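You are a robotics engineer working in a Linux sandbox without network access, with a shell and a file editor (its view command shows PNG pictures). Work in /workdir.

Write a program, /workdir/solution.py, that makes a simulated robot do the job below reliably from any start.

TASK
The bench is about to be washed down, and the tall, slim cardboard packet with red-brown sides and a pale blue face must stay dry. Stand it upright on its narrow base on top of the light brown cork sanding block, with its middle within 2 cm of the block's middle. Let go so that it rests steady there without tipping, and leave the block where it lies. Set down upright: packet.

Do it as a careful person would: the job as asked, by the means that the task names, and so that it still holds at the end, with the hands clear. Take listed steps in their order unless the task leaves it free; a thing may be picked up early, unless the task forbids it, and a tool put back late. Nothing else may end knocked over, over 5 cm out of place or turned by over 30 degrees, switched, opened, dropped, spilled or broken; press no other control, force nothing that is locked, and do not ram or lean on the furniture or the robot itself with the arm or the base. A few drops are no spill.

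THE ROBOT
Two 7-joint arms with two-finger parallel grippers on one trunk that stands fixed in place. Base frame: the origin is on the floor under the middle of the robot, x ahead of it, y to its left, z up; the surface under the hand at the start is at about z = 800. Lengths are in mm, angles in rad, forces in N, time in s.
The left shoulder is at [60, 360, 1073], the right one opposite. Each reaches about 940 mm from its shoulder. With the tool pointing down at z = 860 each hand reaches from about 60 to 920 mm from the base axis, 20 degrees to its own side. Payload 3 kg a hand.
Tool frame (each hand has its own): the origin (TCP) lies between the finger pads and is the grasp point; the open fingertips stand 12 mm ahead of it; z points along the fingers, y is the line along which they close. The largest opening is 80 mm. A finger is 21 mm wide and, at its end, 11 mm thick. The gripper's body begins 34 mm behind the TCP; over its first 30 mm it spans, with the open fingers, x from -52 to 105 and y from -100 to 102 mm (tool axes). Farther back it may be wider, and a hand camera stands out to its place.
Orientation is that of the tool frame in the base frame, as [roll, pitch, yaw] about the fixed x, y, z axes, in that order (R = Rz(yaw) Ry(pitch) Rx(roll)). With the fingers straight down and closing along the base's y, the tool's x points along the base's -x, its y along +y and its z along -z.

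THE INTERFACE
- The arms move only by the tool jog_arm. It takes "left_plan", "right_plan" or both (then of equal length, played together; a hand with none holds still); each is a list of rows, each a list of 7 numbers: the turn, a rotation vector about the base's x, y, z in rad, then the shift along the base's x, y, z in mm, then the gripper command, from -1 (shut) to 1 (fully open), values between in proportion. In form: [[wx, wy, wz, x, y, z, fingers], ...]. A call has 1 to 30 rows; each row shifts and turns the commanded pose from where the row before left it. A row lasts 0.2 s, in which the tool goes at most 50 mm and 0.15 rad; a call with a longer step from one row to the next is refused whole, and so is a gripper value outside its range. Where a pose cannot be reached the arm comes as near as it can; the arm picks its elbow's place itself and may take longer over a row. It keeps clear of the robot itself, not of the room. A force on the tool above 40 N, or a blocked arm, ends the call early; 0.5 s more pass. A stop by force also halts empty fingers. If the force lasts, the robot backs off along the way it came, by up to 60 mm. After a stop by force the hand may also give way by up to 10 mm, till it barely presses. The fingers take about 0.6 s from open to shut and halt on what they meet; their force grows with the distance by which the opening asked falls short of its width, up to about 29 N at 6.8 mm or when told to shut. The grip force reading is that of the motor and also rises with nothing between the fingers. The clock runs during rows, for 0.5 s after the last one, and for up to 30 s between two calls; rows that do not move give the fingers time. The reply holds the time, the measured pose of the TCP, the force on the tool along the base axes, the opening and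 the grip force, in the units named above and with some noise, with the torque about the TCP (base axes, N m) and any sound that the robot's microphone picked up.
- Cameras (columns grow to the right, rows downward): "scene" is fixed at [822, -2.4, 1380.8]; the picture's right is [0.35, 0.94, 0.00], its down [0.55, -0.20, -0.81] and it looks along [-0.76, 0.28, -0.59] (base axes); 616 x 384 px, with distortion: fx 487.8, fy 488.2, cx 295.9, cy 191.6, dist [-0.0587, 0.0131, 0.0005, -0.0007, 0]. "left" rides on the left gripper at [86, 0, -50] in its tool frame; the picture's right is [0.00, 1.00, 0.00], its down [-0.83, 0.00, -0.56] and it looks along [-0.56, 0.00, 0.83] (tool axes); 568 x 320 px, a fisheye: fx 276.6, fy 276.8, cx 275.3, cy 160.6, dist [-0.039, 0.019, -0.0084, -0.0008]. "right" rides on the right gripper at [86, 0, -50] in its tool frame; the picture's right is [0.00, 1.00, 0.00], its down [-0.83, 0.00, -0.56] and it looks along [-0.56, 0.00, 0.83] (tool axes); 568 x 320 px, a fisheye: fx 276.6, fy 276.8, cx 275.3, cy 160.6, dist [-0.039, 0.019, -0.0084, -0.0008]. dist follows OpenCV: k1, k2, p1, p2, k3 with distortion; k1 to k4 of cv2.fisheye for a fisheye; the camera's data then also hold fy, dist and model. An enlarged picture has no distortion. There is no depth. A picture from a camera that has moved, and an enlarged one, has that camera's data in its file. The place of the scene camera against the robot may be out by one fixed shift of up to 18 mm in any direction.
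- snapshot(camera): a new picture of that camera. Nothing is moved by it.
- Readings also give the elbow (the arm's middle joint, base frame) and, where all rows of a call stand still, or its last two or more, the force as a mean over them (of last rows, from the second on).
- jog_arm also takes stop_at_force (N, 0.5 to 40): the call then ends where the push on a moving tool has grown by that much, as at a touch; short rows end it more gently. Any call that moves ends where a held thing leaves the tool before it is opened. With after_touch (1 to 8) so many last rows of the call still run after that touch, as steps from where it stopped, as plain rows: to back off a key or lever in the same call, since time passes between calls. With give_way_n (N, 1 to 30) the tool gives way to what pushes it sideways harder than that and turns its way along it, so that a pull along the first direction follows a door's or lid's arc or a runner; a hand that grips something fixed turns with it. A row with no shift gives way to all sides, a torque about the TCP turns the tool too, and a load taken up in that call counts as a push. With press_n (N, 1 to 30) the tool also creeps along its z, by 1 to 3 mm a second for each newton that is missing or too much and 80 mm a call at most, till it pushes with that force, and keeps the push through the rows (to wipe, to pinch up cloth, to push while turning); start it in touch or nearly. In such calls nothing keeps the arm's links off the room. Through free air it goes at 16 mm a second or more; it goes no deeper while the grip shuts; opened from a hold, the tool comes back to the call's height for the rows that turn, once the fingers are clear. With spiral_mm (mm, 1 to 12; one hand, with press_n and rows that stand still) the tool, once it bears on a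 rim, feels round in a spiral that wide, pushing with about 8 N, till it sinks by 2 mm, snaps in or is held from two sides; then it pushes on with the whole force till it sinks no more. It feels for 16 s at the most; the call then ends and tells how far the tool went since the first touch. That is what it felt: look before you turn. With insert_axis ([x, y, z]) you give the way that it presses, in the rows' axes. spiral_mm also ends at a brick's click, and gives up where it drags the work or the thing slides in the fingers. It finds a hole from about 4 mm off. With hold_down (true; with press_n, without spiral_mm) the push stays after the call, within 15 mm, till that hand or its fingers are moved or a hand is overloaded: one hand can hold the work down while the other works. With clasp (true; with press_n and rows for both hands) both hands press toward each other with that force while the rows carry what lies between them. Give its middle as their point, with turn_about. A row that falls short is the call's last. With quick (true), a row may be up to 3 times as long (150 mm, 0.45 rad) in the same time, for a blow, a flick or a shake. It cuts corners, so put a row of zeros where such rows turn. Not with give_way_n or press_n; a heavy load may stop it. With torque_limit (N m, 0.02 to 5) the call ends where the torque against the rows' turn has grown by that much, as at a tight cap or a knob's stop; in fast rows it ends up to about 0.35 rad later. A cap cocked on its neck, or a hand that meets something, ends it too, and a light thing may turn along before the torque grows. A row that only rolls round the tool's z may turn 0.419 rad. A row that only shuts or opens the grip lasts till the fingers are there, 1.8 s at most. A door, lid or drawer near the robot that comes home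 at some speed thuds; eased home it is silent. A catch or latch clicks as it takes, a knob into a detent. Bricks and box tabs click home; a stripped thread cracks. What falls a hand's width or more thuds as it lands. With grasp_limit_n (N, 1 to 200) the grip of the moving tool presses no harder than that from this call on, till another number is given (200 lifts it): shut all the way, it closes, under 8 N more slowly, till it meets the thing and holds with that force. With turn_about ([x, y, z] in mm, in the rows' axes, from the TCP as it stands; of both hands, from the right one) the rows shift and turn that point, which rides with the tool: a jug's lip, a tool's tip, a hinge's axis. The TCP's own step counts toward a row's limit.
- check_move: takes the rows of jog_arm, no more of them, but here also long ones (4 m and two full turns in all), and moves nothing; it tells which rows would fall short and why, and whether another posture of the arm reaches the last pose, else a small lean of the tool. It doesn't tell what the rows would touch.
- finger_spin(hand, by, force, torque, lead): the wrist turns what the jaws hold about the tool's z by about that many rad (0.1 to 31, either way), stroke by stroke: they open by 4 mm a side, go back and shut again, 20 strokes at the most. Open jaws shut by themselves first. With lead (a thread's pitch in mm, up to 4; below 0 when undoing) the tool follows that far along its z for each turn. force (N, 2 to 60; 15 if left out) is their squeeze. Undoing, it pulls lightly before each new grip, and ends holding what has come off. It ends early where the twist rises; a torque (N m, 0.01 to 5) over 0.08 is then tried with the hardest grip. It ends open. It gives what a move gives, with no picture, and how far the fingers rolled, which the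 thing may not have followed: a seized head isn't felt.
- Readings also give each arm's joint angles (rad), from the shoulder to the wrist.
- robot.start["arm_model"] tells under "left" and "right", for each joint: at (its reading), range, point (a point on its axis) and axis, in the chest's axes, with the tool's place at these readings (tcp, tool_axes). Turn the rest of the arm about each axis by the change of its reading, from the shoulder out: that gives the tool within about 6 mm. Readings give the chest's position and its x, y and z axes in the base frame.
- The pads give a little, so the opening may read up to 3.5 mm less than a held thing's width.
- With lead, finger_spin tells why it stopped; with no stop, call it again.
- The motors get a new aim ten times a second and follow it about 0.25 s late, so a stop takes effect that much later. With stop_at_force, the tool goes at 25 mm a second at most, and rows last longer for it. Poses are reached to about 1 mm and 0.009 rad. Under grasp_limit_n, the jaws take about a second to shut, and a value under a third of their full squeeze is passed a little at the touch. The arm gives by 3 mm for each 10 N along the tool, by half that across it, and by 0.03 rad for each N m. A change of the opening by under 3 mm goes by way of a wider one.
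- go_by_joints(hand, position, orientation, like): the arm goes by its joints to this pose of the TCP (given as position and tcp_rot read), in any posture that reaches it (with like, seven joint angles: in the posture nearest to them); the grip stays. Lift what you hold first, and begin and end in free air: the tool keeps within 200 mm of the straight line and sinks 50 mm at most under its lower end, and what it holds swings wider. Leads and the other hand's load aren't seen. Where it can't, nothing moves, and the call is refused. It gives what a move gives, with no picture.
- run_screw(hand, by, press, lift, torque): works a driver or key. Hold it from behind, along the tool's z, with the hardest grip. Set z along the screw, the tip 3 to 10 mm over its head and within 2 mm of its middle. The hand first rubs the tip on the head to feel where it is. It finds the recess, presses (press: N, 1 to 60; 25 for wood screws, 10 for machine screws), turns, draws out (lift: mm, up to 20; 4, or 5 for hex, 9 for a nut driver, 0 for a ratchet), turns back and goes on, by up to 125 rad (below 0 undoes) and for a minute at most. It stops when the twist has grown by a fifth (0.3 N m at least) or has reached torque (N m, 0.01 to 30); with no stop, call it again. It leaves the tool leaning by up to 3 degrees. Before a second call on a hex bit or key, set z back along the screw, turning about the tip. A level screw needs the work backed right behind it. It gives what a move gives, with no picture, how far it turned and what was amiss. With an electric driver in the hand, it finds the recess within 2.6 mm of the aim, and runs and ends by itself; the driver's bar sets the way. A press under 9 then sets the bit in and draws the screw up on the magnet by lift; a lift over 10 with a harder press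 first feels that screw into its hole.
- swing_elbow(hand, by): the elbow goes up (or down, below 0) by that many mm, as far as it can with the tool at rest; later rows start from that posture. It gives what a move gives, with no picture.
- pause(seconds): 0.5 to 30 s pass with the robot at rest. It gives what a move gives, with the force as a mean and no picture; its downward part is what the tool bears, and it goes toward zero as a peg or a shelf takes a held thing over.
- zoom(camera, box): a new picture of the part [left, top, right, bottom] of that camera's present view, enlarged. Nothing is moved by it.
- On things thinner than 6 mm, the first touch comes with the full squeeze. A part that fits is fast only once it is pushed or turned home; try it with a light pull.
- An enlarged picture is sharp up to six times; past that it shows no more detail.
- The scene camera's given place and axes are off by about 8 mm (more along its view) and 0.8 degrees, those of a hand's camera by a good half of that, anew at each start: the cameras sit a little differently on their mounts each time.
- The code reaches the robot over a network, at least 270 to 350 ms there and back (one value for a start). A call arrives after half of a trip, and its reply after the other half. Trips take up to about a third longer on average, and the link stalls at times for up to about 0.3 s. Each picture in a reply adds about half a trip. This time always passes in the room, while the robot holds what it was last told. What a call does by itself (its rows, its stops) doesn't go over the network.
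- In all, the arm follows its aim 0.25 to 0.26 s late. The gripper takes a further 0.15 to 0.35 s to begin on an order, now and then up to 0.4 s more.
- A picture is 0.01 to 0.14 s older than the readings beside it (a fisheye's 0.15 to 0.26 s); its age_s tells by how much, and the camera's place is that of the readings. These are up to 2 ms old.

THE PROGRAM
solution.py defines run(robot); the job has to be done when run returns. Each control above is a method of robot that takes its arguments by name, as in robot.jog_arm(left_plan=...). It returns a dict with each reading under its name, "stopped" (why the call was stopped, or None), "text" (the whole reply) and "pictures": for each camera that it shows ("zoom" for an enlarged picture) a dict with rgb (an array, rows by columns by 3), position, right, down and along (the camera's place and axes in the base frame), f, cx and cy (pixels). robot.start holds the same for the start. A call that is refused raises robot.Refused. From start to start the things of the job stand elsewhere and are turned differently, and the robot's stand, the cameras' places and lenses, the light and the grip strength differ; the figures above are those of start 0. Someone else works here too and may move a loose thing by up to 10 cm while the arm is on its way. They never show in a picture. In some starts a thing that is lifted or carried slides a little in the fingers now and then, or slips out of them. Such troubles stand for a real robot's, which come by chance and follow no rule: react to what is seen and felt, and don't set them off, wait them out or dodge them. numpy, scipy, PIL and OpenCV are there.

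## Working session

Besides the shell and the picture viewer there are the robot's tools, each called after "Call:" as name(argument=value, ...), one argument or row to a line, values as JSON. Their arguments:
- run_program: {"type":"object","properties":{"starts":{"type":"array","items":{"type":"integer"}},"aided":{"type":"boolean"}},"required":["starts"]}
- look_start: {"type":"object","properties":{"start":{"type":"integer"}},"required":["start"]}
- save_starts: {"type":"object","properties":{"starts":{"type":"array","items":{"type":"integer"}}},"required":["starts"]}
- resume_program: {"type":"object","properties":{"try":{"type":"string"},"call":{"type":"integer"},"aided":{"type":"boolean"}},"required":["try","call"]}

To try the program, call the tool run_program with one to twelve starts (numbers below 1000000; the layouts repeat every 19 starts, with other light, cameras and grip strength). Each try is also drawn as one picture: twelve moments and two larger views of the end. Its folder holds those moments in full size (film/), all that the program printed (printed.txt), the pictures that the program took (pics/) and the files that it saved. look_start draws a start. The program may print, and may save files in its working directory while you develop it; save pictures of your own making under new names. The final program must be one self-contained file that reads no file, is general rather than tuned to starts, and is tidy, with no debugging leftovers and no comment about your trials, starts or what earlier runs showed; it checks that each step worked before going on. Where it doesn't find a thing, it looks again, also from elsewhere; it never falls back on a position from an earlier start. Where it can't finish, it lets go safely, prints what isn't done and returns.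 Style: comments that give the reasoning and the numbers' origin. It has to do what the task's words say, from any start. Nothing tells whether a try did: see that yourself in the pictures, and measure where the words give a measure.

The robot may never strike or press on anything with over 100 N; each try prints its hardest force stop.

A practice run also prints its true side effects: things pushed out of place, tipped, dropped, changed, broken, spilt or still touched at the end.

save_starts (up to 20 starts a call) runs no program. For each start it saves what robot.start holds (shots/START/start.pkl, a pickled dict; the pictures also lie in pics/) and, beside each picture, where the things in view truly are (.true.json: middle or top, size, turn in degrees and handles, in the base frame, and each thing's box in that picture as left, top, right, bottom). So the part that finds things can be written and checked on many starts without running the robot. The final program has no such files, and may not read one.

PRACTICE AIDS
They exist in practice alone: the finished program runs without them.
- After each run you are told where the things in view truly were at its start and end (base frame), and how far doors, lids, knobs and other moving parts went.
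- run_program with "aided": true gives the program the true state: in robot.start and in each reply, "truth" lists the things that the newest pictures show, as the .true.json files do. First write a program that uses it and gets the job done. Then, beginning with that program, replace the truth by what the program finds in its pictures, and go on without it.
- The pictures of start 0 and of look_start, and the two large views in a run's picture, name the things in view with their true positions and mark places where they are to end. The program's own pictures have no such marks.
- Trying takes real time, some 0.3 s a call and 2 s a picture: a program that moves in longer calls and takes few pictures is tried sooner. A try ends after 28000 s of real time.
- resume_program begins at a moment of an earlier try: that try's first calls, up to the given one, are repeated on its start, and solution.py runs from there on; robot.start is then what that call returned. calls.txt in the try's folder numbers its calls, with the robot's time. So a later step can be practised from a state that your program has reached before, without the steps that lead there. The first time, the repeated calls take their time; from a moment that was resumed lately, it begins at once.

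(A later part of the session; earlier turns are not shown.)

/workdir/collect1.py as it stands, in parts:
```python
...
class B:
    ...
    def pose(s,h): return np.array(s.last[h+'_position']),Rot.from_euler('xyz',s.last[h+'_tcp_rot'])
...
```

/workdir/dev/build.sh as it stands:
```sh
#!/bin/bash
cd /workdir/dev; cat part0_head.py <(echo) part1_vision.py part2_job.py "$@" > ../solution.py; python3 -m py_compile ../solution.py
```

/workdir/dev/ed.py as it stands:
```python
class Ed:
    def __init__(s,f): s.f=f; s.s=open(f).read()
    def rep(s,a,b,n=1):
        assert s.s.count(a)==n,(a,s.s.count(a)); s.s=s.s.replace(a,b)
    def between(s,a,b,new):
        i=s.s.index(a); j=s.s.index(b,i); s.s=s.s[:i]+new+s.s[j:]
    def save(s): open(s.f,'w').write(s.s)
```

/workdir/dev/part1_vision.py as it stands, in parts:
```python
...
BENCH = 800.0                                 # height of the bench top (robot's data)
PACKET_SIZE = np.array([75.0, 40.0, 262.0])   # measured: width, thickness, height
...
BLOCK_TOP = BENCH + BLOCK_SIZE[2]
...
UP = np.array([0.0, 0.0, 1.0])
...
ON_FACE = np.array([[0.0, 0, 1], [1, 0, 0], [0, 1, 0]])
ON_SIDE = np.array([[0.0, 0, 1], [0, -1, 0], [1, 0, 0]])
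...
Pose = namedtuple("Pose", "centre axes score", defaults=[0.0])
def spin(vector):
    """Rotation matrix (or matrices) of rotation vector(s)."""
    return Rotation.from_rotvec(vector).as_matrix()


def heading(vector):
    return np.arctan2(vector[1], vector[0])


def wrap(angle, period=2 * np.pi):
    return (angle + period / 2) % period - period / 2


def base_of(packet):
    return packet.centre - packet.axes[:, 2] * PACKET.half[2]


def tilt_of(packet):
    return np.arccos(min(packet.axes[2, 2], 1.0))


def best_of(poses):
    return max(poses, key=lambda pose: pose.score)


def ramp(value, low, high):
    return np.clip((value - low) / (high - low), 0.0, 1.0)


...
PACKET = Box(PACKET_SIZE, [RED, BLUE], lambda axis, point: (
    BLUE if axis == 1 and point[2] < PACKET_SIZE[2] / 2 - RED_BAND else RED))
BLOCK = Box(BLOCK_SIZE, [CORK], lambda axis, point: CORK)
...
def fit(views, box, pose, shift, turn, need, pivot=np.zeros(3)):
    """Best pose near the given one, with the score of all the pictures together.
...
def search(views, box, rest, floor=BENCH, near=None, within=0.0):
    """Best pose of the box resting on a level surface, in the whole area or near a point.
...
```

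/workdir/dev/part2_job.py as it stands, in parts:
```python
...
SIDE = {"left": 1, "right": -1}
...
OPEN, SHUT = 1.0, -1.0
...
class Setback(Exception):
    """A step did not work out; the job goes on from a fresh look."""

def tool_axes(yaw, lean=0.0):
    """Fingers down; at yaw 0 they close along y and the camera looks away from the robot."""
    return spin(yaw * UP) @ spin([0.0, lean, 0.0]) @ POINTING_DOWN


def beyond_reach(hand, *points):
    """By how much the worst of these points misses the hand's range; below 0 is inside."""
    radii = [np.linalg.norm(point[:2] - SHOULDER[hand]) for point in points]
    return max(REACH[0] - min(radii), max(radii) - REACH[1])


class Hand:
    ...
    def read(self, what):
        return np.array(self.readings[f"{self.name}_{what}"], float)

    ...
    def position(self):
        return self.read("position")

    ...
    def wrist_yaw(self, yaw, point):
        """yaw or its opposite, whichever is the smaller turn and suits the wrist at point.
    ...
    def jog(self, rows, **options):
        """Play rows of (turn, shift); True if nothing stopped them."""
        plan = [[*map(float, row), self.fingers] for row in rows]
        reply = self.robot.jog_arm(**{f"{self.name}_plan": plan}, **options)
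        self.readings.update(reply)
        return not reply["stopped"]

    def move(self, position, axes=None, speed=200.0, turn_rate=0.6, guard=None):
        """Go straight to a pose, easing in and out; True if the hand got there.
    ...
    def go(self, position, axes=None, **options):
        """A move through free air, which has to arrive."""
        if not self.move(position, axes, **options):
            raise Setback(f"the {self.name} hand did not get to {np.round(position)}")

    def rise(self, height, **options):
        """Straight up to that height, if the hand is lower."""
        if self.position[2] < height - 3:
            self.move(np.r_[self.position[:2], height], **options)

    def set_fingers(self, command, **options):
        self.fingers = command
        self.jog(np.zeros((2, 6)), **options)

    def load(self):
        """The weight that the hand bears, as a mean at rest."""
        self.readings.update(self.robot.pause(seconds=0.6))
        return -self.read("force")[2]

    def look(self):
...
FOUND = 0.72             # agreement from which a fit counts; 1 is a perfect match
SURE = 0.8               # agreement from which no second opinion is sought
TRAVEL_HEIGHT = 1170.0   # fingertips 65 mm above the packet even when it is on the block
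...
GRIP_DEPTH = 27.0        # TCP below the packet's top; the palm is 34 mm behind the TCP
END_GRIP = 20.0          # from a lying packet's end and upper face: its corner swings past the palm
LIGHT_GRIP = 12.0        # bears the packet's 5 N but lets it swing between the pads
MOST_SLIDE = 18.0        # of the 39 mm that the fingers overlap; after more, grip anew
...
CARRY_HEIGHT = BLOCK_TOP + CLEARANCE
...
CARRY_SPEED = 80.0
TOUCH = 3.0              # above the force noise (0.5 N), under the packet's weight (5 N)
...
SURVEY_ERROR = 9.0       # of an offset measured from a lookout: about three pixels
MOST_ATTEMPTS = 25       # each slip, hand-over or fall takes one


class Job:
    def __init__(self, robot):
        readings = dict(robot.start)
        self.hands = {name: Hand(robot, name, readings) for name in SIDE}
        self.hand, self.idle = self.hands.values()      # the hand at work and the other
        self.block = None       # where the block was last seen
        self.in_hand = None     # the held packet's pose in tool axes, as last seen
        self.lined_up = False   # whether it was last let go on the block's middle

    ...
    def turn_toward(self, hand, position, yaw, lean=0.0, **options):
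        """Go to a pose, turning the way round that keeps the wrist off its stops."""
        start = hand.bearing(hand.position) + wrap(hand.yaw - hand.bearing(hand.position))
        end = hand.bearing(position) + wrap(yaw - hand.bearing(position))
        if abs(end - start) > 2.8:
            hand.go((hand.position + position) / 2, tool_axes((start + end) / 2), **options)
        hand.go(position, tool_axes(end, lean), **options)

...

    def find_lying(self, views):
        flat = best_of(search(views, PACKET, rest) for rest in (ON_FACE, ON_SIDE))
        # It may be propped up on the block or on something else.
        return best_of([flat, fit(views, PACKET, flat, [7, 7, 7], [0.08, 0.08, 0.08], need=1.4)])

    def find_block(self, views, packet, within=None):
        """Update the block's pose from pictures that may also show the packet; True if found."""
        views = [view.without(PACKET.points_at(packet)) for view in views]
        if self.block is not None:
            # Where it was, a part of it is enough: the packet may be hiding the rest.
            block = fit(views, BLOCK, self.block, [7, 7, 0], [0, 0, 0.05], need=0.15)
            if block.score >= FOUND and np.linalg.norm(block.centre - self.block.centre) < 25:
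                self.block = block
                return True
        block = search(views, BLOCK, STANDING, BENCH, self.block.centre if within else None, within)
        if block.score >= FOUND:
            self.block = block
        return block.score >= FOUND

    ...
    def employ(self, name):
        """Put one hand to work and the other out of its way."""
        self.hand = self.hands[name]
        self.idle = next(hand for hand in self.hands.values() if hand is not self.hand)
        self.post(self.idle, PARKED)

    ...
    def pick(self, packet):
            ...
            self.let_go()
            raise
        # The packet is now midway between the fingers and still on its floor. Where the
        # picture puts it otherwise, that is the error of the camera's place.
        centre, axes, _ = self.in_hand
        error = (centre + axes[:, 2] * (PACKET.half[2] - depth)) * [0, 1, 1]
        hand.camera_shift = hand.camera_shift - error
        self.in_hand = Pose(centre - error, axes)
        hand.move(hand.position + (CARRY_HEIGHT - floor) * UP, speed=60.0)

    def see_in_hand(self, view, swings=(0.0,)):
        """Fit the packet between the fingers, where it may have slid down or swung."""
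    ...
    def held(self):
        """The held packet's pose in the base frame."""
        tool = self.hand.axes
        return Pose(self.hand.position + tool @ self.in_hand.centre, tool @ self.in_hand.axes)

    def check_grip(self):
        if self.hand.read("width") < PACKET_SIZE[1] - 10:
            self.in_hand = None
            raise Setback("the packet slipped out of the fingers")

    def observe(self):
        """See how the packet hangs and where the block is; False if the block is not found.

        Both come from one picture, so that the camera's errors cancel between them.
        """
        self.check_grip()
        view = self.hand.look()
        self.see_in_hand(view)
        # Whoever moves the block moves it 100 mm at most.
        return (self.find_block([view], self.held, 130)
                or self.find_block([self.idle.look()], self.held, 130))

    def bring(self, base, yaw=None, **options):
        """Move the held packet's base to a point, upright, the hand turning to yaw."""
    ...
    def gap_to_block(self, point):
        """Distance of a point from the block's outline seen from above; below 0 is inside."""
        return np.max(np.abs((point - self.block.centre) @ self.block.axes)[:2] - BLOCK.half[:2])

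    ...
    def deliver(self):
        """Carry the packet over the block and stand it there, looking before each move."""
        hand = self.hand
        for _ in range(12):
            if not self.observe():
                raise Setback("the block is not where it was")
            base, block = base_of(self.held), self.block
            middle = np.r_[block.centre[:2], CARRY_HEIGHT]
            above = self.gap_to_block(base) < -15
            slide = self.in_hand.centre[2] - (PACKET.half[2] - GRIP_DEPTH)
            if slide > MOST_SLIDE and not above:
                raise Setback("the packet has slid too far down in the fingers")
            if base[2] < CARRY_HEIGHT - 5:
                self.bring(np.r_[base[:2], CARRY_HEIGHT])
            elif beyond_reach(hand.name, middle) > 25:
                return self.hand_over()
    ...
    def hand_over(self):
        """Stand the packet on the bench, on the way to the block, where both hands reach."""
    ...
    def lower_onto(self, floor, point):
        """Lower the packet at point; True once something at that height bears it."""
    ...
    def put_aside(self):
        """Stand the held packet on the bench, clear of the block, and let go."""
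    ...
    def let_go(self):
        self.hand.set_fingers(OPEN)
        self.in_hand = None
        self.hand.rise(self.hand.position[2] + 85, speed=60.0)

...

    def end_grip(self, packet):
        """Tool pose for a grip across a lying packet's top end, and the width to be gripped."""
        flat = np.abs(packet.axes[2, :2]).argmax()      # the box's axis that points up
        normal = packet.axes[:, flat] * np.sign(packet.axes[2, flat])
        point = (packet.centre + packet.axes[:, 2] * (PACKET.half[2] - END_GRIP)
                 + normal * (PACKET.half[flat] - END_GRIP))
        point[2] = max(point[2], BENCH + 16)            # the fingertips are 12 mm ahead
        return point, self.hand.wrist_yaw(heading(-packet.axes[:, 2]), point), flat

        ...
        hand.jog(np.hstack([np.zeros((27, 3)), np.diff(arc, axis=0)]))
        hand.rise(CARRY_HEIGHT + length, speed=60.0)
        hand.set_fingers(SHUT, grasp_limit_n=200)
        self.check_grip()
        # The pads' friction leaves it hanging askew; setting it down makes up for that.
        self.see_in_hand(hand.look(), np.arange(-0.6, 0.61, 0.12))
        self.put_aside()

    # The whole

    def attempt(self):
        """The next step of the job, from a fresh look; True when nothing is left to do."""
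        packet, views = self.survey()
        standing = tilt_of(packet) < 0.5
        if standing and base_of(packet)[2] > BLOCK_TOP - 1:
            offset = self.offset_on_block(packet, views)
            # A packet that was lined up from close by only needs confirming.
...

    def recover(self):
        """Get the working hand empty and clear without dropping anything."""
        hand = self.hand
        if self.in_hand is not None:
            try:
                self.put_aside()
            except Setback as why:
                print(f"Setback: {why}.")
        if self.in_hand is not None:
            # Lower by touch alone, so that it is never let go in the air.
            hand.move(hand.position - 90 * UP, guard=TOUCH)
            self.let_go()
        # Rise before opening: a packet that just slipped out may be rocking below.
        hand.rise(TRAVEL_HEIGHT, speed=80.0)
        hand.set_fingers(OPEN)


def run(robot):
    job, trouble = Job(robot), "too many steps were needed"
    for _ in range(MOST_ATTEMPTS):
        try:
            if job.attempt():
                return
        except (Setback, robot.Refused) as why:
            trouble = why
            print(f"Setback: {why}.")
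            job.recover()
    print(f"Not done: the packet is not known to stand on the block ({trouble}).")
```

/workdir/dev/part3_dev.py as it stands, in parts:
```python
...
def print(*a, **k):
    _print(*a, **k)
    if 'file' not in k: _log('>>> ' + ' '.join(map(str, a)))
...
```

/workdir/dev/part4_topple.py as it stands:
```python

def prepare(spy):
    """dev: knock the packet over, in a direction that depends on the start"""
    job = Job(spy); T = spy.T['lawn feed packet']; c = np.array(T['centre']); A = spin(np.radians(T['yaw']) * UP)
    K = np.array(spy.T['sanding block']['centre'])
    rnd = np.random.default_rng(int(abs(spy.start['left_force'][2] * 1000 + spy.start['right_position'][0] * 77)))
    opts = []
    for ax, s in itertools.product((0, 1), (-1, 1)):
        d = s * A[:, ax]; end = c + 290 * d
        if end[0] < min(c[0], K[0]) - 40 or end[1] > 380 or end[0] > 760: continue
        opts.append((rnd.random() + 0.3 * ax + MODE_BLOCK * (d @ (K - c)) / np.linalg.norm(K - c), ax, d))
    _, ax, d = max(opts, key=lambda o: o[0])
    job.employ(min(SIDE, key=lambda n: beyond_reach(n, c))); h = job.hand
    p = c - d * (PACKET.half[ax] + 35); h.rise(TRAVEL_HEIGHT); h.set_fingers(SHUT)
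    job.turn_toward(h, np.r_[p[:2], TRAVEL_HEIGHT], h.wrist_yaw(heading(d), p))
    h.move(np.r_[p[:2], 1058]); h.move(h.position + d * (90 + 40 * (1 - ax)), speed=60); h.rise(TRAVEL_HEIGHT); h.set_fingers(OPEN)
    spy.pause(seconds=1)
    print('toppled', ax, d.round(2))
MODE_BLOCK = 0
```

View /workdir/pics/show.png

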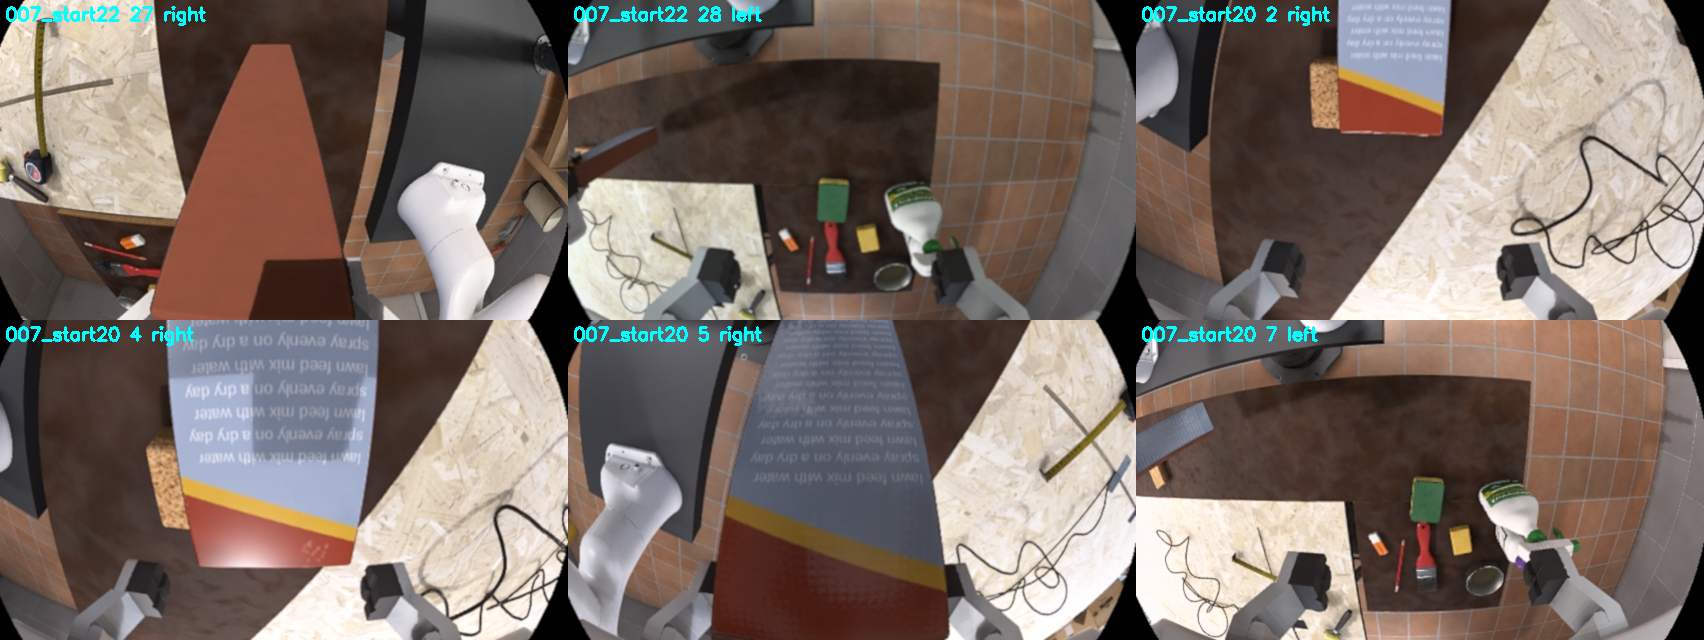

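```bash
cd /workdir/dev; python3 - <<'EOF'
from ed import Ed
e=Ed('part2_job.py')
e.between('    def end_grip(self, packet):','    # The whole','''    def grip_end(self, packet):
        """Take a light grip across a lying packet's top end; returns the packet's pose."""
        hand = self.hand
        flat = np.abs(packet.axes[2, :2]).argmax()      # the box's axis that points up
        spot = (PACKET.half - END_GRIP) * [flat == 0, flat == 1, 1] * np.r_[np.sign(packet.axes[2, :2]), 1]
        # Come down in stages, with a closer look at each.
        for height in (TRAVEL_HEIGHT - BENCH, 170.0, 90.0, 55.0):
            point = packet.centre + packet.axes @ spot
            yaw = hand.wrist_yaw(heading(-packet.axes[:, 2]), point)
            self.turn_toward(hand, point + height * UP, yaw, speed=120.0)
            packet = fit([hand.look()], PACKET, packet, [6, 6, 6], [0.04, 0.04, 0.04], 0.3, spot)
            if packet.score < FOUND:
                raise Setback("the fallen packet is not where it was")
        point = packet.centre + packet.axes @ spot
        point[2] = max(point[2], BENCH + 16)            # the fingertips are 12 mm ahead
        axes = tool_axes(hand.wrist_yaw(heading(-packet.axes[:, 2]), point))
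        # Across the packet's width the fingers have 2.5 mm to spare. If one lands on the
        # packet, the torque tells which, and the hand steps to that side.
        for _ in range(6):
            hand.go(point + 45 * UP, axes, speed=40.0)
            torque = hand.read("torque")
            hand.move(point, axes, guard=TOUCH + 1)
            if hand.position[2] < point[2] + 12:
                break
            point = point - 3.5 * axes[:, 1] * np.sign((hand.read("torque") - torque) @ axes[:, 0])
        else:
            raise Setback("the fingers do not get round the fallen packet")
        hand.set_fingers(SHUT, grasp_limit_n=LIGHT_GRIP)
        if abs(hand.read("width") - PACKET_SIZE[1 - flat]) > 5:
            self.let_go()
            raise Setback("the fingers did not close on the fallen packet")
        return packet

    def stand_up(self, packet):
        """Tip a fallen packet back onto its base, its top end swivelling in the fingers."""
        ends = base_of(packet), 2 * packet.centre - base_of(packet)
        name = min(SIDE, key=lambda name: beyond_reach(name, *ends))
        if beyond_reach(name, *ends) > 45:
            raise Setback("the fallen packet is out of reach")
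        self.employ(name)
        packet = self.grip_end(packet)

        # The hinge is the base's lower edge; the fingers go round it on an arc.
        hand, along = self.hand, packet.axes[:, 2]
        flat = np.abs(packet.axes[2, :2]).argmax()
        hinge = base_of(packet) - packet.axes[:, flat] * np.sign(packet.axes[2, flat]) * PACKET.half[flat]
        axis = np.cross(along, UP) / np.linalg.norm(np.cross(along, UP))
        share = np.linspace(0, 1, 30)
        arc = hinge + spin(np.outer(share * tilt_of(packet), axis)) @ (hand.position - hinge)
        # The pads' friction would lift the base before the packet is upright. So the arc
        # ends a little low, at the usual grip depth, and keeps the base on its floor.
        floor = BLOCK_TOP if self.gap_to_block(hinge) < 0 else BENCH
        arc[:, 2] += ramp(share, 0, 0.4) * (floor - hinge[2])
        arc[:, 2] += ramp(share, 0.75, 1) * (floor + PACKET_SIZE[2] - GRIP_DEPTH - arc[-1, 2])
        arrived = hand.jog(np.hstack([np.zeros((29, 3)), np.diff(arc, axis=0)]))
        hand.load()
        if not arrived and hand.read("width") > 30:
            raise Setback("the packet could not be raised")
        self.check_grip()
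        self.let_go()

''')
e.rep("LIGHT_GRIP = 12.0        # bears the packet's 5 N but lets it swing between the pads","LIGHT_GRIP = 5.0         # bears one end of the packet (2.5 N) but lets it swivel")
e.rep("END_GRIP = 20.0 ","END_GRIP = 21.0 ")
e.rep('''        return (self.find_block([view], self.held, 130)
                or self.find_block([self.idle.look()], self.held, 130))''','''        return self.find_block([view], self.held, 130)''')
e.rep('''            if not self.observe():
                raise Setback("the block is not where it was")
            base, block = base_of(self.held), self.block
''','''            seen = self.observe()
            base, block = base_of(self.held), self.block
            # From afar the block may be behind the camera, but not from its gate onward.
            if not seen and self.gap_to_block(base) < 70 and looked_for:
                raise Setback("the block is not where it was")
''')
e.save()
t=Ed('part4_topple.py')
t.rep("    print('toppled'","    spy.start = {**spy.start, **spy.last}\n    print('toppled'")
t.save()
EOF
sed -n '/    def gate/,/    def let_go/p' part2_job.py
```

```text
    def gate(self):
        """A point beside the block, and the direction from the block to it.

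        A packet that slipped while half over the block's edge would tip. So the edge is
        crossed squarely and with the packet's thin way, which keeps that stretch short
        and has a finger on the side to which it would fall.
        """
        base, block = base_of(self.held), self.block
        options = []
        for axis, sign in itertools.product((0, 1), (-1, 1)):
            normal = sign * block.axes[:, axis]
            point = np.r_[(block.centre + normal * (BLOCK.half[axis] + 50))[:2], CARRY_HEIGHT]
            behind = max(0.0, 30 + BLOCK.half[axis] - normal @ (base - block.centre))
            # Nearer the robot than either thing has stood, the bench may end.
            inward = max(0.0, min(base[0], block.centre[0]) - point[0])
            cost = (np.linalg.norm(point - base) + 4 * behind + 2 * inward + 30 * (axis == 0)
                    + 5 * max(0.0, beyond_reach(self.hand.name, point)))
            options.append((cost, point, normal))
        return min(options, key=lambda option: option[0])[1:]

    def deliver(self):
        """Carry the packet over the block and stand it there, looking before each move."""
        hand = self.hand
        for _ in range(12):
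            seen = self.observe()
            base, block = base_of(self.held), self.block
            # From afar the block may be behind the camera, but not from its gate onward.
            if not seen and self.gap_to_block(base) < 70 and looked_for:
                raise Setback("the block is not where it was")
            middle = np.r_[block.centre[:2], CARRY_HEIGHT]
            above = self.gap_to_block(base) < -15
            slide = self.in_hand.centre[2] - (PACKET.half[2] - GRIP_DEPTH)
            if slide > MOST_SLIDE and not above:
                raise Setback("the packet has slid too far down in the fingers")
            if base[2] < CARRY_HEIGHT - 5:
                self.bring(np.r_[base[:2], CARRY_HEIGHT])
            elif beyond_reach(hand.name, middle) > 25:
                return self.hand_over()
            elif above:
                # Lined up with the block, the whole base has support.
                yaw = hand.wrist_yaw(heading(block.axes[:, 0]), middle)
                if np.linalg.norm((middle - base)[:2]) > 5 or abs(wrap(yaw - hand.yaw)) > 0.1:
                    self.bring(middle, yaw, guard=TOUCH)
                elif self.lower_onto(BLOCK_TOP, middle):
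                    self.lined_up = True
                    return self.let_go()
            else:
                gate, normal = self.gate()
                yaw = hand.wrist_yaw(heading(normal) + np.pi / 2, middle)
                at_gate = np.linalg.norm(gate - base) < 20 and abs(wrap(yaw - hand.yaw)) < 0.2
                if at_gate or self.gap_to_block(base) < 20:
                    self.bring(middle, yaw if at_gate else None, guard=TOUCH)
                else:
                    self.bring(gate, yaw)
        raise Setback("the packet could not be lined up with the block")

    def hand_over(self):
        """Stand the packet on the bench, on the way to the block, where both hands reach."""
        start = base_of(self.held)
        stops = [np.r_[(start + share * (self.block.centre - start))[:2], CARRY_HEIGHT]
                 for share in np.linspace(0, 1, 21)]
        stop = min(stops, key=lambda point: max(beyond_reach(name, point) for name in SIDE)
                   + 1000 * (self.gap_to_block(point) < 80))
        self.bring(stop, self.hand.wrist_yaw(self.hand.yaw, stop))
        self.put_aside()

    def lower_onto(self, floor, point):
        """Lower the packet at point; True once something at that height bears it."""
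        hand = self.hand
        weight = hand.load()
        for _ in range(3):
            touched = not self.bring(np.r_[point[:2], floor - 8], speed=12.0, guard=TOUCH)
            if not touched:
                break
            # The arm gives 0.3 mm a newton, so 1.5 mm more hands the weight over.
            hand.move(hand.position - 1.5 * UP)
            if hand.load() < max(0.4 * weight, 1.0):
                self.check_grip()
                self.see_in_hand(hand.look())
                if abs(base_of(self.held)[2] - floor) < 10:
                    return True
                break
        self.bring(np.r_[base_of(self.held)[:2], CARRY_HEIGHT])
        return False

    def put_aside(self):
        """Stand the held packet on the bench, clear of the block, and let go."""
        for _ in range(4):
            self.observe()
            base = base_of(self.held)
            # The base's corners are 43 mm from its middle.
            if self.gap_to_block(base) < 45 or tilt_of(self.held) > 0.05:
                self.bring(np.r_[base[:2], CARRY_HEIGHT])
                if self.gap_to_block(base) < 45:
                    self.bring(self.gate()[0], guard=TOUCH)
            elif self.lower_onto(BENCH, base):
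                return self.let_go()
        raise Setback("no place was found to stand the packet")

    def let_go(self):
```

```bash
cd /workdir/dev; python3 - <<'EOF'
from ed import Ed
e=Ed('part2_job.py')
e.between('''            seen = self.observe()''','    def hand_over(','''            seen = self.observe()
            base, block = base_of(self.held), self.block
            middle = np.r_[block.centre[:2], CARRY_HEIGHT]
            gap = self.gap_to_block(base)
            gate, normal = self.gate()
            crossing = hand.wrist_yaw(heading(normal) + np.pi / 2, middle)
            at_gate = np.linalg.norm(gate - base) < 20 and abs(wrap(crossing - hand.yaw)) < 0.2
            # From afar the block may be behind the camera, but not from its gate onward.
            if not seen and (at_gate or gap < 20):
                raise Setback("the block is not where it was")
            slide = self.in_hand.centre[2] - (PACKET.half[2] - GRIP_DEPTH)
            if slide > MOST_SLIDE and gap > -15:
                raise Slip("the packet has slid too far down in the fingers")

            if base[2] < CARRY_HEIGHT - 5:
                self.bring(np.r_[base[:2], CARRY_HEIGHT])
            elif beyond_reach(hand.name, middle) > 25:
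                return self.hand_over()
            elif gap < -15:
                # Lined up with the block, the whole base has support.
                yaw = hand.wrist_yaw(heading(block.axes[:, 0]), middle)
                if np.linalg.norm((middle - base)[:2]) > 5 or abs(wrap(yaw - hand.yaw)) > 0.1:
                    self.bring(middle, yaw, guard=TOUCH)
                elif self.lower_onto(BLOCK_TOP, middle):
                    self.lined_up = True
                    return self.let_go()
            elif at_gate or gap < 20:
                self.bring(middle, crossing if at_gate else None, guard=TOUCH)
            else:
                self.bring(gate, crossing)
        raise Setback("the packet could not be lined up with the block")

''')
e.rep("(BLOCK.half[axis] + 50)","(BLOCK.half[axis] + 55)")
e.between('''        for _ in range(4):
            self.observe()''','    def let_go(','''        for _ in range(4):
            self.observe()
            base = base_of(self.held)
            # The base's corners are 43 mm from its middle.
            if self.gap_to_block(base) < 45 or tilt_of(self.held) > 0.05:
                self.bring(np.r_[base[:2], CARRY_HEIGHT])
                if self.gap_to_block(base) < 45:
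                    self.bring(self.gate()[0], guard=TOUCH)
            elif self.lower_onto(BENCH, base):
                return self.let_go()
        raise Setback("no place was found to stand the packet")

    def put_back(self):
        """Return the packet to where it was taken from, by touch alone, and let go."""
        hand = self.hand
        position, yaw = self.taken_from
        height = max(hand.position[2], BLOCK_TOP + PACKET_SIZE[2])
        hand.rise(height, speed=60.0)
        hand.move(np.r_[position[:2], height], tool_axes(yaw), speed=CARRY_SPEED, turn_rate=0.35)
        hand.move(position - 5 * UP, guard=TOUCH)
        self.let_go()

''')
e.rep('''        hand.move(hand.position + (CARRY_HEIGHT - floor) * UP, speed=60.0)
''','''        self.taken_from = hand.position, hand.yaw
        hand.move(hand.position + (CARRY_HEIGHT - floor) * UP, speed=60.0)
''')
e.rep('''        self.lined_up = False   #''','''        self.taken_from = None  # the hand's position and yaw when it gripped the packet
        self.lined_up = False   #''')
e.rep('raise Setback("the packet slipped out of the fingers")','raise Slip("the packet slipped out of the fingers")')
e.rep('''

def tool_axes(''','''

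class Slip(Setback):
    """The packet moved in the fingers: bad luck, and no reason to give up."""


def tool_axes(''')
e.s=e.s[:e.s.index('    def recover(self):')]+'''    def recover(self):
        """Get the working hand empty and clear without dropping anything."""
        if self.in_hand is not None:
            try:
                self.put_aside()
            except Setback as why:
                print(f"Setback: {why}.")
        if self.in_hand is not None:
            self.put_back()
        if self.hand.read("width") > 30 and self.hand.fingers == SHUT:
            self.let_go()
        # Empty fingers rise before they open: a packet that slipped may be rocking below.
        self.hand.rise(TRAVEL_HEIGHT, speed=80.0)
        self.hand.set_fingers(OPEN)


def run(robot):
    job, trouble, patience = Job(robot), "too many steps were needed", MOST_SETBACKS
    for _ in range(MOST_ATTEMPTS):
        try:
            if job.attempt():
                return
        except (Setback, robot.Refused) as why:
            trouble = why
            print(f"Setback: {why}.")
            job.recover()
            patience -= not isinstance(why, Slip)
            if not patience:
                break
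    print(f"Not done: the packet is not known to stand on the block ({trouble}).")
'''
e.rep('''MOST_ATTEMPTS = 25       # each slip, hand-over or fall takes one
''','''MOST_ATTEMPTS = 30       # each slip, hand-over or fall takes one
MOST_SETBACKS = 8        # not counting slips
''')
e.save()
EOF
./build.sh part3_dev.py part4_topple.py
cat > lg.sh <<'EOF'
#!/bin/bash
grep -v "^  snap" /workdir/runs/$1/log.txt | sed -e 's/ B \[.*//' -e 's/row [0-9]* ([a-z]* hand): the force on the tool changed by as.*  P/GUARD P/' -e 's/ shift .*//' | cut -c1-${2:-170}
EOF
chmod +x lg.sh
```

```text
(no output)
```

Call:
run_program(
  starts=[20,21,22],
  aided=true,
)

```text
start 20: the program ran to its end; ended at 162 s after 62 calls; force stops 0; side effects: none; picture: runs/008_start20/film.png
truly, at the start (base frame, mm): lawn feed packet middle [315.0, 25.0, 931.0], turned -156.0 degrees; sanding block middle [409.0, -225.0, 815.0], turned 19.0 degrees; measuring tape hook middle [720.0, 41.0, 817.0], slid to 50.0 (shut 0.0, open 50.0); measuring tape middle [745.0, 99.0, 817.0], slid to 50.0 (shut 0.0, open 50.0)
truly, at the end (base frame, mm): lawn feed packet middle [427.0, -245.0, 961.0], turned -160.0 degrees; sanding block middle [429.0, -244.0, 815.0], turned 21.0 degrees
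truly, parts that move: measuring tape hook slides from 0 (shut) to 50 (open) mm: 50 at the start, 50 to 50 on the way, 50 at the end; measuring tape slides from 0 (shut) to 50 (open) mm: 50 at the start, 50 to 50 on the way, 50 at the end; spray bottle trigger turns from 0 (shut) to 20 (open) degrees: -0 at the start, -0 to -0 on the way, -0 at the end
toppled 1 [ 0.41 -0.91  0.  ]
Done: the packet stands on the block, 12 mm from its middle.

start 21: the program ran to its end; ended at 193 s after 70 calls; force stops 0; side effects: feed packet tipped; picture: runs/008_start21/film.png
truly, at the start (base frame, mm): lawn feed packet middle [298.0, -49.0, 931.0], turned -85.0 degrees; sanding block middle [468.0, -311.0, 815.0], turned 68.0 degrees; measuring tape hook middle [720.0, -59.0, 817.0], slid to 50.0 (shut 0.0, open 50.0); measuring tape middle [745.0, -1.0, 817.0], slid to 50.0 (shut 0.0, open 50.0); measuring tape middle [763.0, 46.0, 817.0], slid to 50.0 (shut 0.0, open 50.0); measuring tape middle [781.0, 93.0, 817.0], slid to 50.0 (shut 0.0, open 50.0)
truly, at the end (base frame, mm): lawn feed packet middle [467.0, -313.0, 961.0], turned 68.0 degrees; sanding block middle [468.0, -311.0, 815.0], turned 68.0 degrees
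truly, parts that move: measuring tape hook slides from 0 (shut) to 50 (open) mm: 50 at the start, 50 to 50 on the way, 50 at the end; measuring tape slides from 0 (shut) to 50 (open) mm: 50 at the start, 44 to 50 on the way, 50 at the end; spray bottle trigger turns from 0 (shut) to 20 (open) degrees: -0 at the start, -0 to -0 on the way, -0 at the end
toppled 0 [-0.09  1.   -0.  ]
Done: the packet stands on the block, 12 mm from its middle.

start 22: the program ran to its end; ended at 1358 s after 318 calls; force stops 0; side effects: feed packet tipped; feed packet is still touched; picture: runs/008_start22/film.png
truly, at the start (base frame, mm): lawn feed packet middle [415.0, 90.0, 931.0], turned -90.0 degrees; sanding block middle [448.0, -260.0, 815.0], turned -94.0 degrees; measuring tape middle [745.0, 49.0, 817.0], slid to 50.0 (shut 0.0, open 50.0); measuring tape hook middle [720.0, -9.0, 817.0], slid to 50.0 (shut 0.0, open 50.0); measuring tape middle [763.0, 96.0, 817.0], slid to 50.0 (shut 0.0, open 50.0); measuring tape middle [781.0, 143.0, 817.0], slid to 50.0 (shut 0.0, open 50.0)
truly, at the end (base frame, mm): lawn feed packet middle [119.0, 90.0, 760.0], turned -91.0 degrees; sanding block middle [448.0, -260.0, 815.0], turned -94.0 degrees; spray bottle trigger middle [545.0, 752.0, 1025.0], turned to -0.0 degrees (shut 0.0, open 20.0)
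truly, parts that move: measuring tape slides from 0 (shut) to 50 (open) mm: 50 at the start, 0 to 50 on the way, 44 at the end; measuring tape hook slides from 0 (shut) to 50 (open) mm: 50 at the start, 50 to 50 on the way, 50 at the end; roller wheel turns from 0 (shut) to 360 (open) degrees: -0.2 at the start, -0.2 to -0.2 on the way, -0.2 at the end; tape release button slides from 0 (shut) to 3 (open) mm: -0 at the start, -0 to -0 on the way, -0 at the end; spray bottle trigger turns from 0 (shut) to 20 (open) degrees: -0 at the start, -0 to -0 on the way, -0 at the end
toppled 1 [1. 0. 0.]
Setback: the fallen packet is not where it was.
Setback: the fallen packet is not where it was.
Setback: the fallen packet is not where it was.
Setback: the fallen packet is not where it was.
Setback: the fallen packet is not where it was.
Setback: the fallen packet is out of reach.
Setback: the fallen packet is not where it was.
Setback: the fallen packet is not where it was.
Not done: the packet is not known to stand on the block (the fallen packet is not where it was).
```

```bash
cd /workdir; dev/lg.sh 008_start22 | sed -n '11,50p'; echo; dev/lg.sh 008_start20 | grep -A2 "grip_end/set"| head -5; dev/lg.sh 008_start21 | grep -A3 "grip_end/set"| head -5
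```

```text
24.4 survey/post/turn_toward r [339.7, -260.4, 1369.9] F[-0.9, -0.6, 0.2] w80.1   P [572, 91, 820] -90 90
    find_standing: [567. 598. 931.] yaw 136 tilt 0.0 s=0.39 (1.7s)
    find_lying: [579.  96. 821.] yaw 90 tilt 89.7 s=0.83 (23.4s)
    find_block: True [ 452. -274.  815.] yaw 84 tilt 0.0 s=0.94 (0.7s)
54.2 employ/post/turn_toward r [339.6, -559.1, 1300.0] F[0.7, -0.2, 0.1] w80.1   P [572, 91, 820] -90 90
59.2 stand_up/grip_end/turn_toward l [687.7, 95.0, 1190.3] F[1.1, -1.0, -0.6] w79.9   P [572, 91, 820] -90 90
63.3 stand_up/grip_end/turn_toward l [686.9, 88.7, 971.1] F[0.5, 0.1, 0.4] w79.9   P [572, 91, 820] -90 90
66.0 stand_up/grip_end/turn_toward l [686.9, 88.4, 902.2] F[0.2, -1.1, 0.0] w79.9   P [572, 91, 820] -90 90
68.5 stand_up/grip_end/turn_toward l [687.3, 88.0, 870.7] F[-0.3, 0.4, 0.4] w79.9   P [572, 91, 820] -90 90
70.8 stand_up/grip_end l [687.0, 88.0, 862.8] F[-0.3, 0.0, -0.7] w79.9   P [572, 91, 820] -90 90
72.7 stand_up/grip_end l [686.7, 87.9, 852.1] F[0.2, 0.1, 0.1] w79.9 GUARD P [572, 91, 820] -90 90
74.5 stand_up/grip_end l [687.0, 84.4, 862.9] F[-1.1, 0.3, -0.6] w79.9   P [572, 91, 820] -90 90
76.4 stand_up/grip_end l [686.2, 84.3, 852.5] F[0.4, -0.3, -0.3] w79.9 GUARD P [572, 91, 820] -90 90
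78.2 stand_up/grip_end l [686.1, 80.7, 862.1] F[0.1, -0.4, 0.3] w79.9   P [572, 91, 820] -90 90
80.0 stand_up/grip_end l [686.0, 81.3, 852.1] F[-0.1, -0.6, 0.9] w79.9 GUARD P [572, 91, 820] -90 90
81.8 stand_up/grip_end l [687.2, 85.8, 863.5] F[0.4, 0.3, -0.2] w79.9   P [572, 91, 820] -90 90
83.6 stand_up/grip_end l [686.0, 84.6, 851.9] F[0.3, -0.9, 0.7] w79.9 GUARD P [572, 91, 820] -90 90
85.4 stand_up/grip_end l [687.7, 88.2, 863.6] F[0.1, 0.5, -0.4] w79.9   P [572, 91, 820] -90 90
87.3 stand_up/grip_end l [687.0, 88.1, 851.9] F[-0.2, -0.9, 0.2] w79.9 GUARD P [572, 91, 820] -90 90
89.1 stand_up/grip_end l [686.8, 91.2, 862.4] F[0.5, -0.2, -0.8] w79.9   P [572, 91, 820] -90 90
92.3 stand_up/grip_end l [686.7, 92.7, 818.1] F[-0.3, 0.1, -1.0] w79.9   P [572, 91, 820] -90 90
94.1 stand_up/grip_end/set_fingers l [686.7, 92.5, 818.2] F[0.1, -0.2, 0.4] w75.4   P [572, 91, 820] -89 90
100.7 stand_up l [427.1, 92.0, 1038.5] F[0.0, 0.4, 6.5] w75.0   P [424, 92, 932] -90 9
102.1 stand_up/load l [427.0, 91.9, 1038.5] F[0.7, 0.8, 7.4] w75.0   P [424, 92, 932] -90 9
104.6 stand_up/let_go/set_fingers l [426.2, 91.7, 1038.5] F[0.4, -0.3, -0.3] w80.0   P [424, 92, 932] -90 9
107.6 stand_up/let_go/rise l [425.9, 91.9, 1119.6] F[0.0, 0.5, 1.6] w80.0   P [561, 92, 820] -90 90
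109.6 survey/post/rise l [425.8, 93.0, 1171.2] F[0.4, 0.1, 0.1] w80.0   P [561, 92, 820] -90 90
112.4 survey/post/turn_toward l [338.3, 259.1, 1369.7] F[-0.8, -1.1, 1.2] w80.0   P [561, 92, 820] -90 90
115.4 survey/post/turn_toward r [340.3, -261.6, 1369.5] F[-0.5, 0.5, 0.4] w80.1   P [561, 92, 820] -90 90
    find_standing: [652. 544. 931.] yaw 76 tilt 0.0 s=0.38 (2.2s)
    find_lying: [577.  99. 817.] yaw 91 tilt 92.9 s=0.83 (13.8s)
    find_block: True [ 451. -273.  815.] yaw 83 tilt 0.0 s=0.94 (0.3s)
135.6 employ/post/turn_toward r [339.3, -558.7, 1300.1] F[0.3, -0.1, 0.4] w80.1   P [561, 92, 820] -90 90
140.5 stand_up/grip_end/turn_toward l [686.3, 102.2, 1180.4] F[0.6, -0.4, -0.4] w80.0   P [561, 92, 820] -90 90
144.4 stand_up/grip_end/turn_toward l [675.6, 88.6, 966.9] F[0.5, 0.2, 0.0] w80.0   P [561, 92, 820] -90 90
147.1 stand_up/grip_end/turn_toward l [673.9, 90.8, 903.0] F[-1.3, -0.4, 0.3] w80.0   P [561, 92, 820] -90 90
149.5 stand_up/grip_end/turn_toward l [675.7, 89.3, 870.6] F[-0.1, -0.5, 0.2] w80.0   P [561, 92, 820] -90 90
151.8 stand_up/grip_end l [674.1, 88.2, 863.1] F[-0.2, -0.5, -0.1] w80.0   P [561, 92, 820] -90 90
153.6 stand_up/grip_end l [675.0, 87.6, 851.9] F[-0.2, -0.9, 0.5] w80.0 GUARD P [561, 92, 820] -90 90
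155.5 stand_up/grip_end l [673.4, 85.4, 862.9] F[0.1, 0.2, -0.4] w80.0   P [561, 92, 820] -90 90

79.1 stand_up/grip_end/set_fingers r [441.9, -226.3, 847.9] F[-0.1, 0.2, -0.3] w75.7   P [397, -126, 838] -156 82
85.7 stand_up r [338.0, 8.9, 1037.8] F[0.1, 0.7, 5.7] w75.1   P [339, 8, 932] -156 5
87.2 stand_up/load r [338.0, 9.0, 1037.7] F[0.9, 0.9, 4.3] w75.1   P [339, 8, 932] -156 5
88.0 stand_up/grip_end/set_fingers r [295.1, 16.2, 847.6] F[0.6, -0.4, 0.3] w40.3   P [279, 122, 837] -171 90
94.7 stand_up r [256.8, 309.4, 1037.8] F[0.3, 0.8, 6.3] w39.9   P [260, 287, 933] 97 177
96.1 stand_up/load r [256.3, 309.9, 1037.6] F[0.5, 2.2, 5.6] w39.9   P [260, 287, 933] 97 177
98.1 stand_up/let_go/set_fingers r [256.3, 309.9, 1037.6] F[0.9, -0.2, 0.1] w80.1   P [260, 294, 931] 98 180
```

```bash
cd /workdir; dev/lg.sh 008_start22 | grep -E "grip_end/set|stand_up l|let_go|find_lying|>>>" | sed -n '7,26p'
```

```text
    find_lying: [577.  99. 817.] yaw 91 tilt 92.9 s=0.83 (13.8s)
168.1 stand_up/grip_end/set_fingers l [674.4, 91.5, 818.2] F[0.1, 0.2, 0.8] w75.0 row 2 (left hand): the held thing left the tool; the comman  P [561, 92, 820] -90 90
174.7 stand_up l [414.4, 90.6, 1038.7] F[1.3, 1.1, 6.7] w75.3   P [414, 91, 932] -89 10
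178.2 stand_up/let_go/set_fingers l [414.3, 91.1, 1038.8] F[0.3, 0.6, 0.0] w80.1   P [548, 92, 820] -90 90
181.2 stand_up/let_go/rise l [413.8, 92.4, 1120.3] F[0.5, 0.6, 0.0] w80.1   P [548, 92, 820] -90 90
    find_lying: [560.  98. 818.] yaw 91 tilt 90.9 s=0.84 (18.6s)
254.3 stand_up/grip_end/set_fingers l [662.2, 93.9, 817.7] F[0.9, -1.1, 0.1] w75.4   P [548, 93, 820] -89 90
260.9 stand_up l [402.2, 93.0, 1038.5] F[-0.1, -2.6, 7.1] w75.3   P [401, 93, 932] -90 10
264.6 stand_up/let_go/set_fingers l [401.0, 93.3, 1038.7] F[-0.4, -0.3, -0.5] w80.0   P [535, 93, 820] -90 90
267.6 stand_up/let_go/rise l [402.1, 93.9, 1120.1] F[-0.1, -0.5, -0.2] w80.0   P [535, 93, 820] -90 90
    find_lying: [550. 102. 815.] yaw 91 tilt 92.0 s=0.85 (17.8s)
325.4 stand_up/grip_end/set_fingers l [650.7, 94.4, 817.1] F[-0.1, -0.4, 0.1] w74.9   P [535, 94, 820] -90 90
332.0 stand_up l [389.8, 93.3, 1038.5] F[0.4, 0.5, 5.8] w74.9   P [386, 93, 932] -90 9
335.2 stand_up/let_go/set_fingers l [389.3, 93.4, 1038.6] F[0.9, 0.0, 0.0] w80.0   P [518, 94, 831] -90 85
338.2 stand_up/let_go/rise l [389.5, 93.0, 1120.2] F[0.0, -0.4, -0.3] w80.0   P [521, 94, 820] -90 90
    find_lying: [535. 101. 818.] yaw 91 tilt 93.3 s=0.84 (11.6s)
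389.0 stand_up/grip_end/set_fingers l [634.8, 94.4, 816.7] F[-0.6, -0.2, 0.2] w75.2   P [521, 94, 820] -90 90
395.6 stand_up l [378.4, 94.8, 1038.1] F[1.5, 0.1, 9.9] w75.1   P [375, 95, 932] -89 11
399.2 stand_up/let_go/set_fingers l [377.7, 94.9, 1038.3] F[-0.6, -0.3, 0.0] w80.0   P [506, 97, 820] -89 90
402.2 stand_up/let_go/rise l [378.0, 95.0, 1120.0] F[0.1, 0.1, -0.1] w80.0   P [506, 97, 820] -89 90
```

```bash
cd /workdir/dev; python3 - <<'EOF'
from ed import Ed
e=Ed('part2_job.py')
e.between('    def find_lying(','    def find_block(','''    def find_lying(self, views):
        """The fallen packet; its score is held under SURE while its ends can't be told apart."""
        flat = best_of(search(views, PACKET, rest) for rest in (ON_FACE, ON_SIDE))
        # It may be propped up on something, and only the red band marks its top end.
        fits = [fit(views, PACKET, Pose(flat.centre, flat.axes * ends), [7, 7, 7], [0.06] * 3, 1.4)
                for ends in ([1, 1, 1], [1, -1, -1])]
        packet = best_of(fits)
        if abs(fits[0].score - fits[1].score) < 0.025:
            return packet._replace(score=min(packet.score, SURE - 0.01))
        return packet

''')
e.rep('''                break
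            point = point - 3.5''','''                break
            hand.move(hand.position - 2.5 * UP)     # after a stop the hand barely presses
            point = point - 3.5''')
e.between('''        share = np.linspace(0, 1, 30)''','    # The whole','''        share = np.linspace(0, 1, 30)
        turns = spin(np.outer(share * tilt_of(packet), axis))
        arc = hinge + turns @ (hand.position - hinge)
        # The pads' friction would lift the base before the packet is upright. So the arc
        # ends a little low, at the usual grip depth, and keeps the base on its floor.
        floor = BLOCK_TOP if self.gap_to_block(hinge) < 0 else BENCH
        arc[:, 2] += ramp(share, 0, 0.4) * (floor - hinge[2])
        arc[:, 2] += ramp(share, 0.75, 1) * (floor + PACKET_SIZE[2] - GRIP_DEPTH - arc[-1, 2])
        centre = turns[-1] @ (packet.centre - hand.position)
        hand.jog(np.hstack([np.zeros((29, 3)), np.diff(arc, axis=0)]))
        self.check_grip()

        # Fingers and base both slide a little on the way, which leaves a lean. It stands
        # by itself only under 0.15 rad, so the top is led over the base by sight.
        centre[2] = GRIP_DEPTH - PACKET.half[2]
        self.in_hand = Pose(centre @ hand.axes, hand.axes.T @ turns[-1] @ packet.axes)
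        try:
            for _ in range(4):
                self.see_in_hand(hand.look(), (-0.2, -0.1, 0.0, 0.1, 0.2))
                if tilt_of(self.held) < 0.05:
                    break
                lean = self.held.axes[:, 2] @ hand.axes[:, 0] * hand.axes[:, 0]
                hand.move(hand.position - lean * (PACKET_SIZE[2] - GRIP_DEPTH), speed=30.0)
        finally:
            self.let_go()

''')
e.rep("LIGHT_GRIP = 5.0 ","LIGHT_GRIP = 7.0 ")
e.save()
EOF
./build.sh part3_dev.py part4_topple.py
```

```text
(no output)
```

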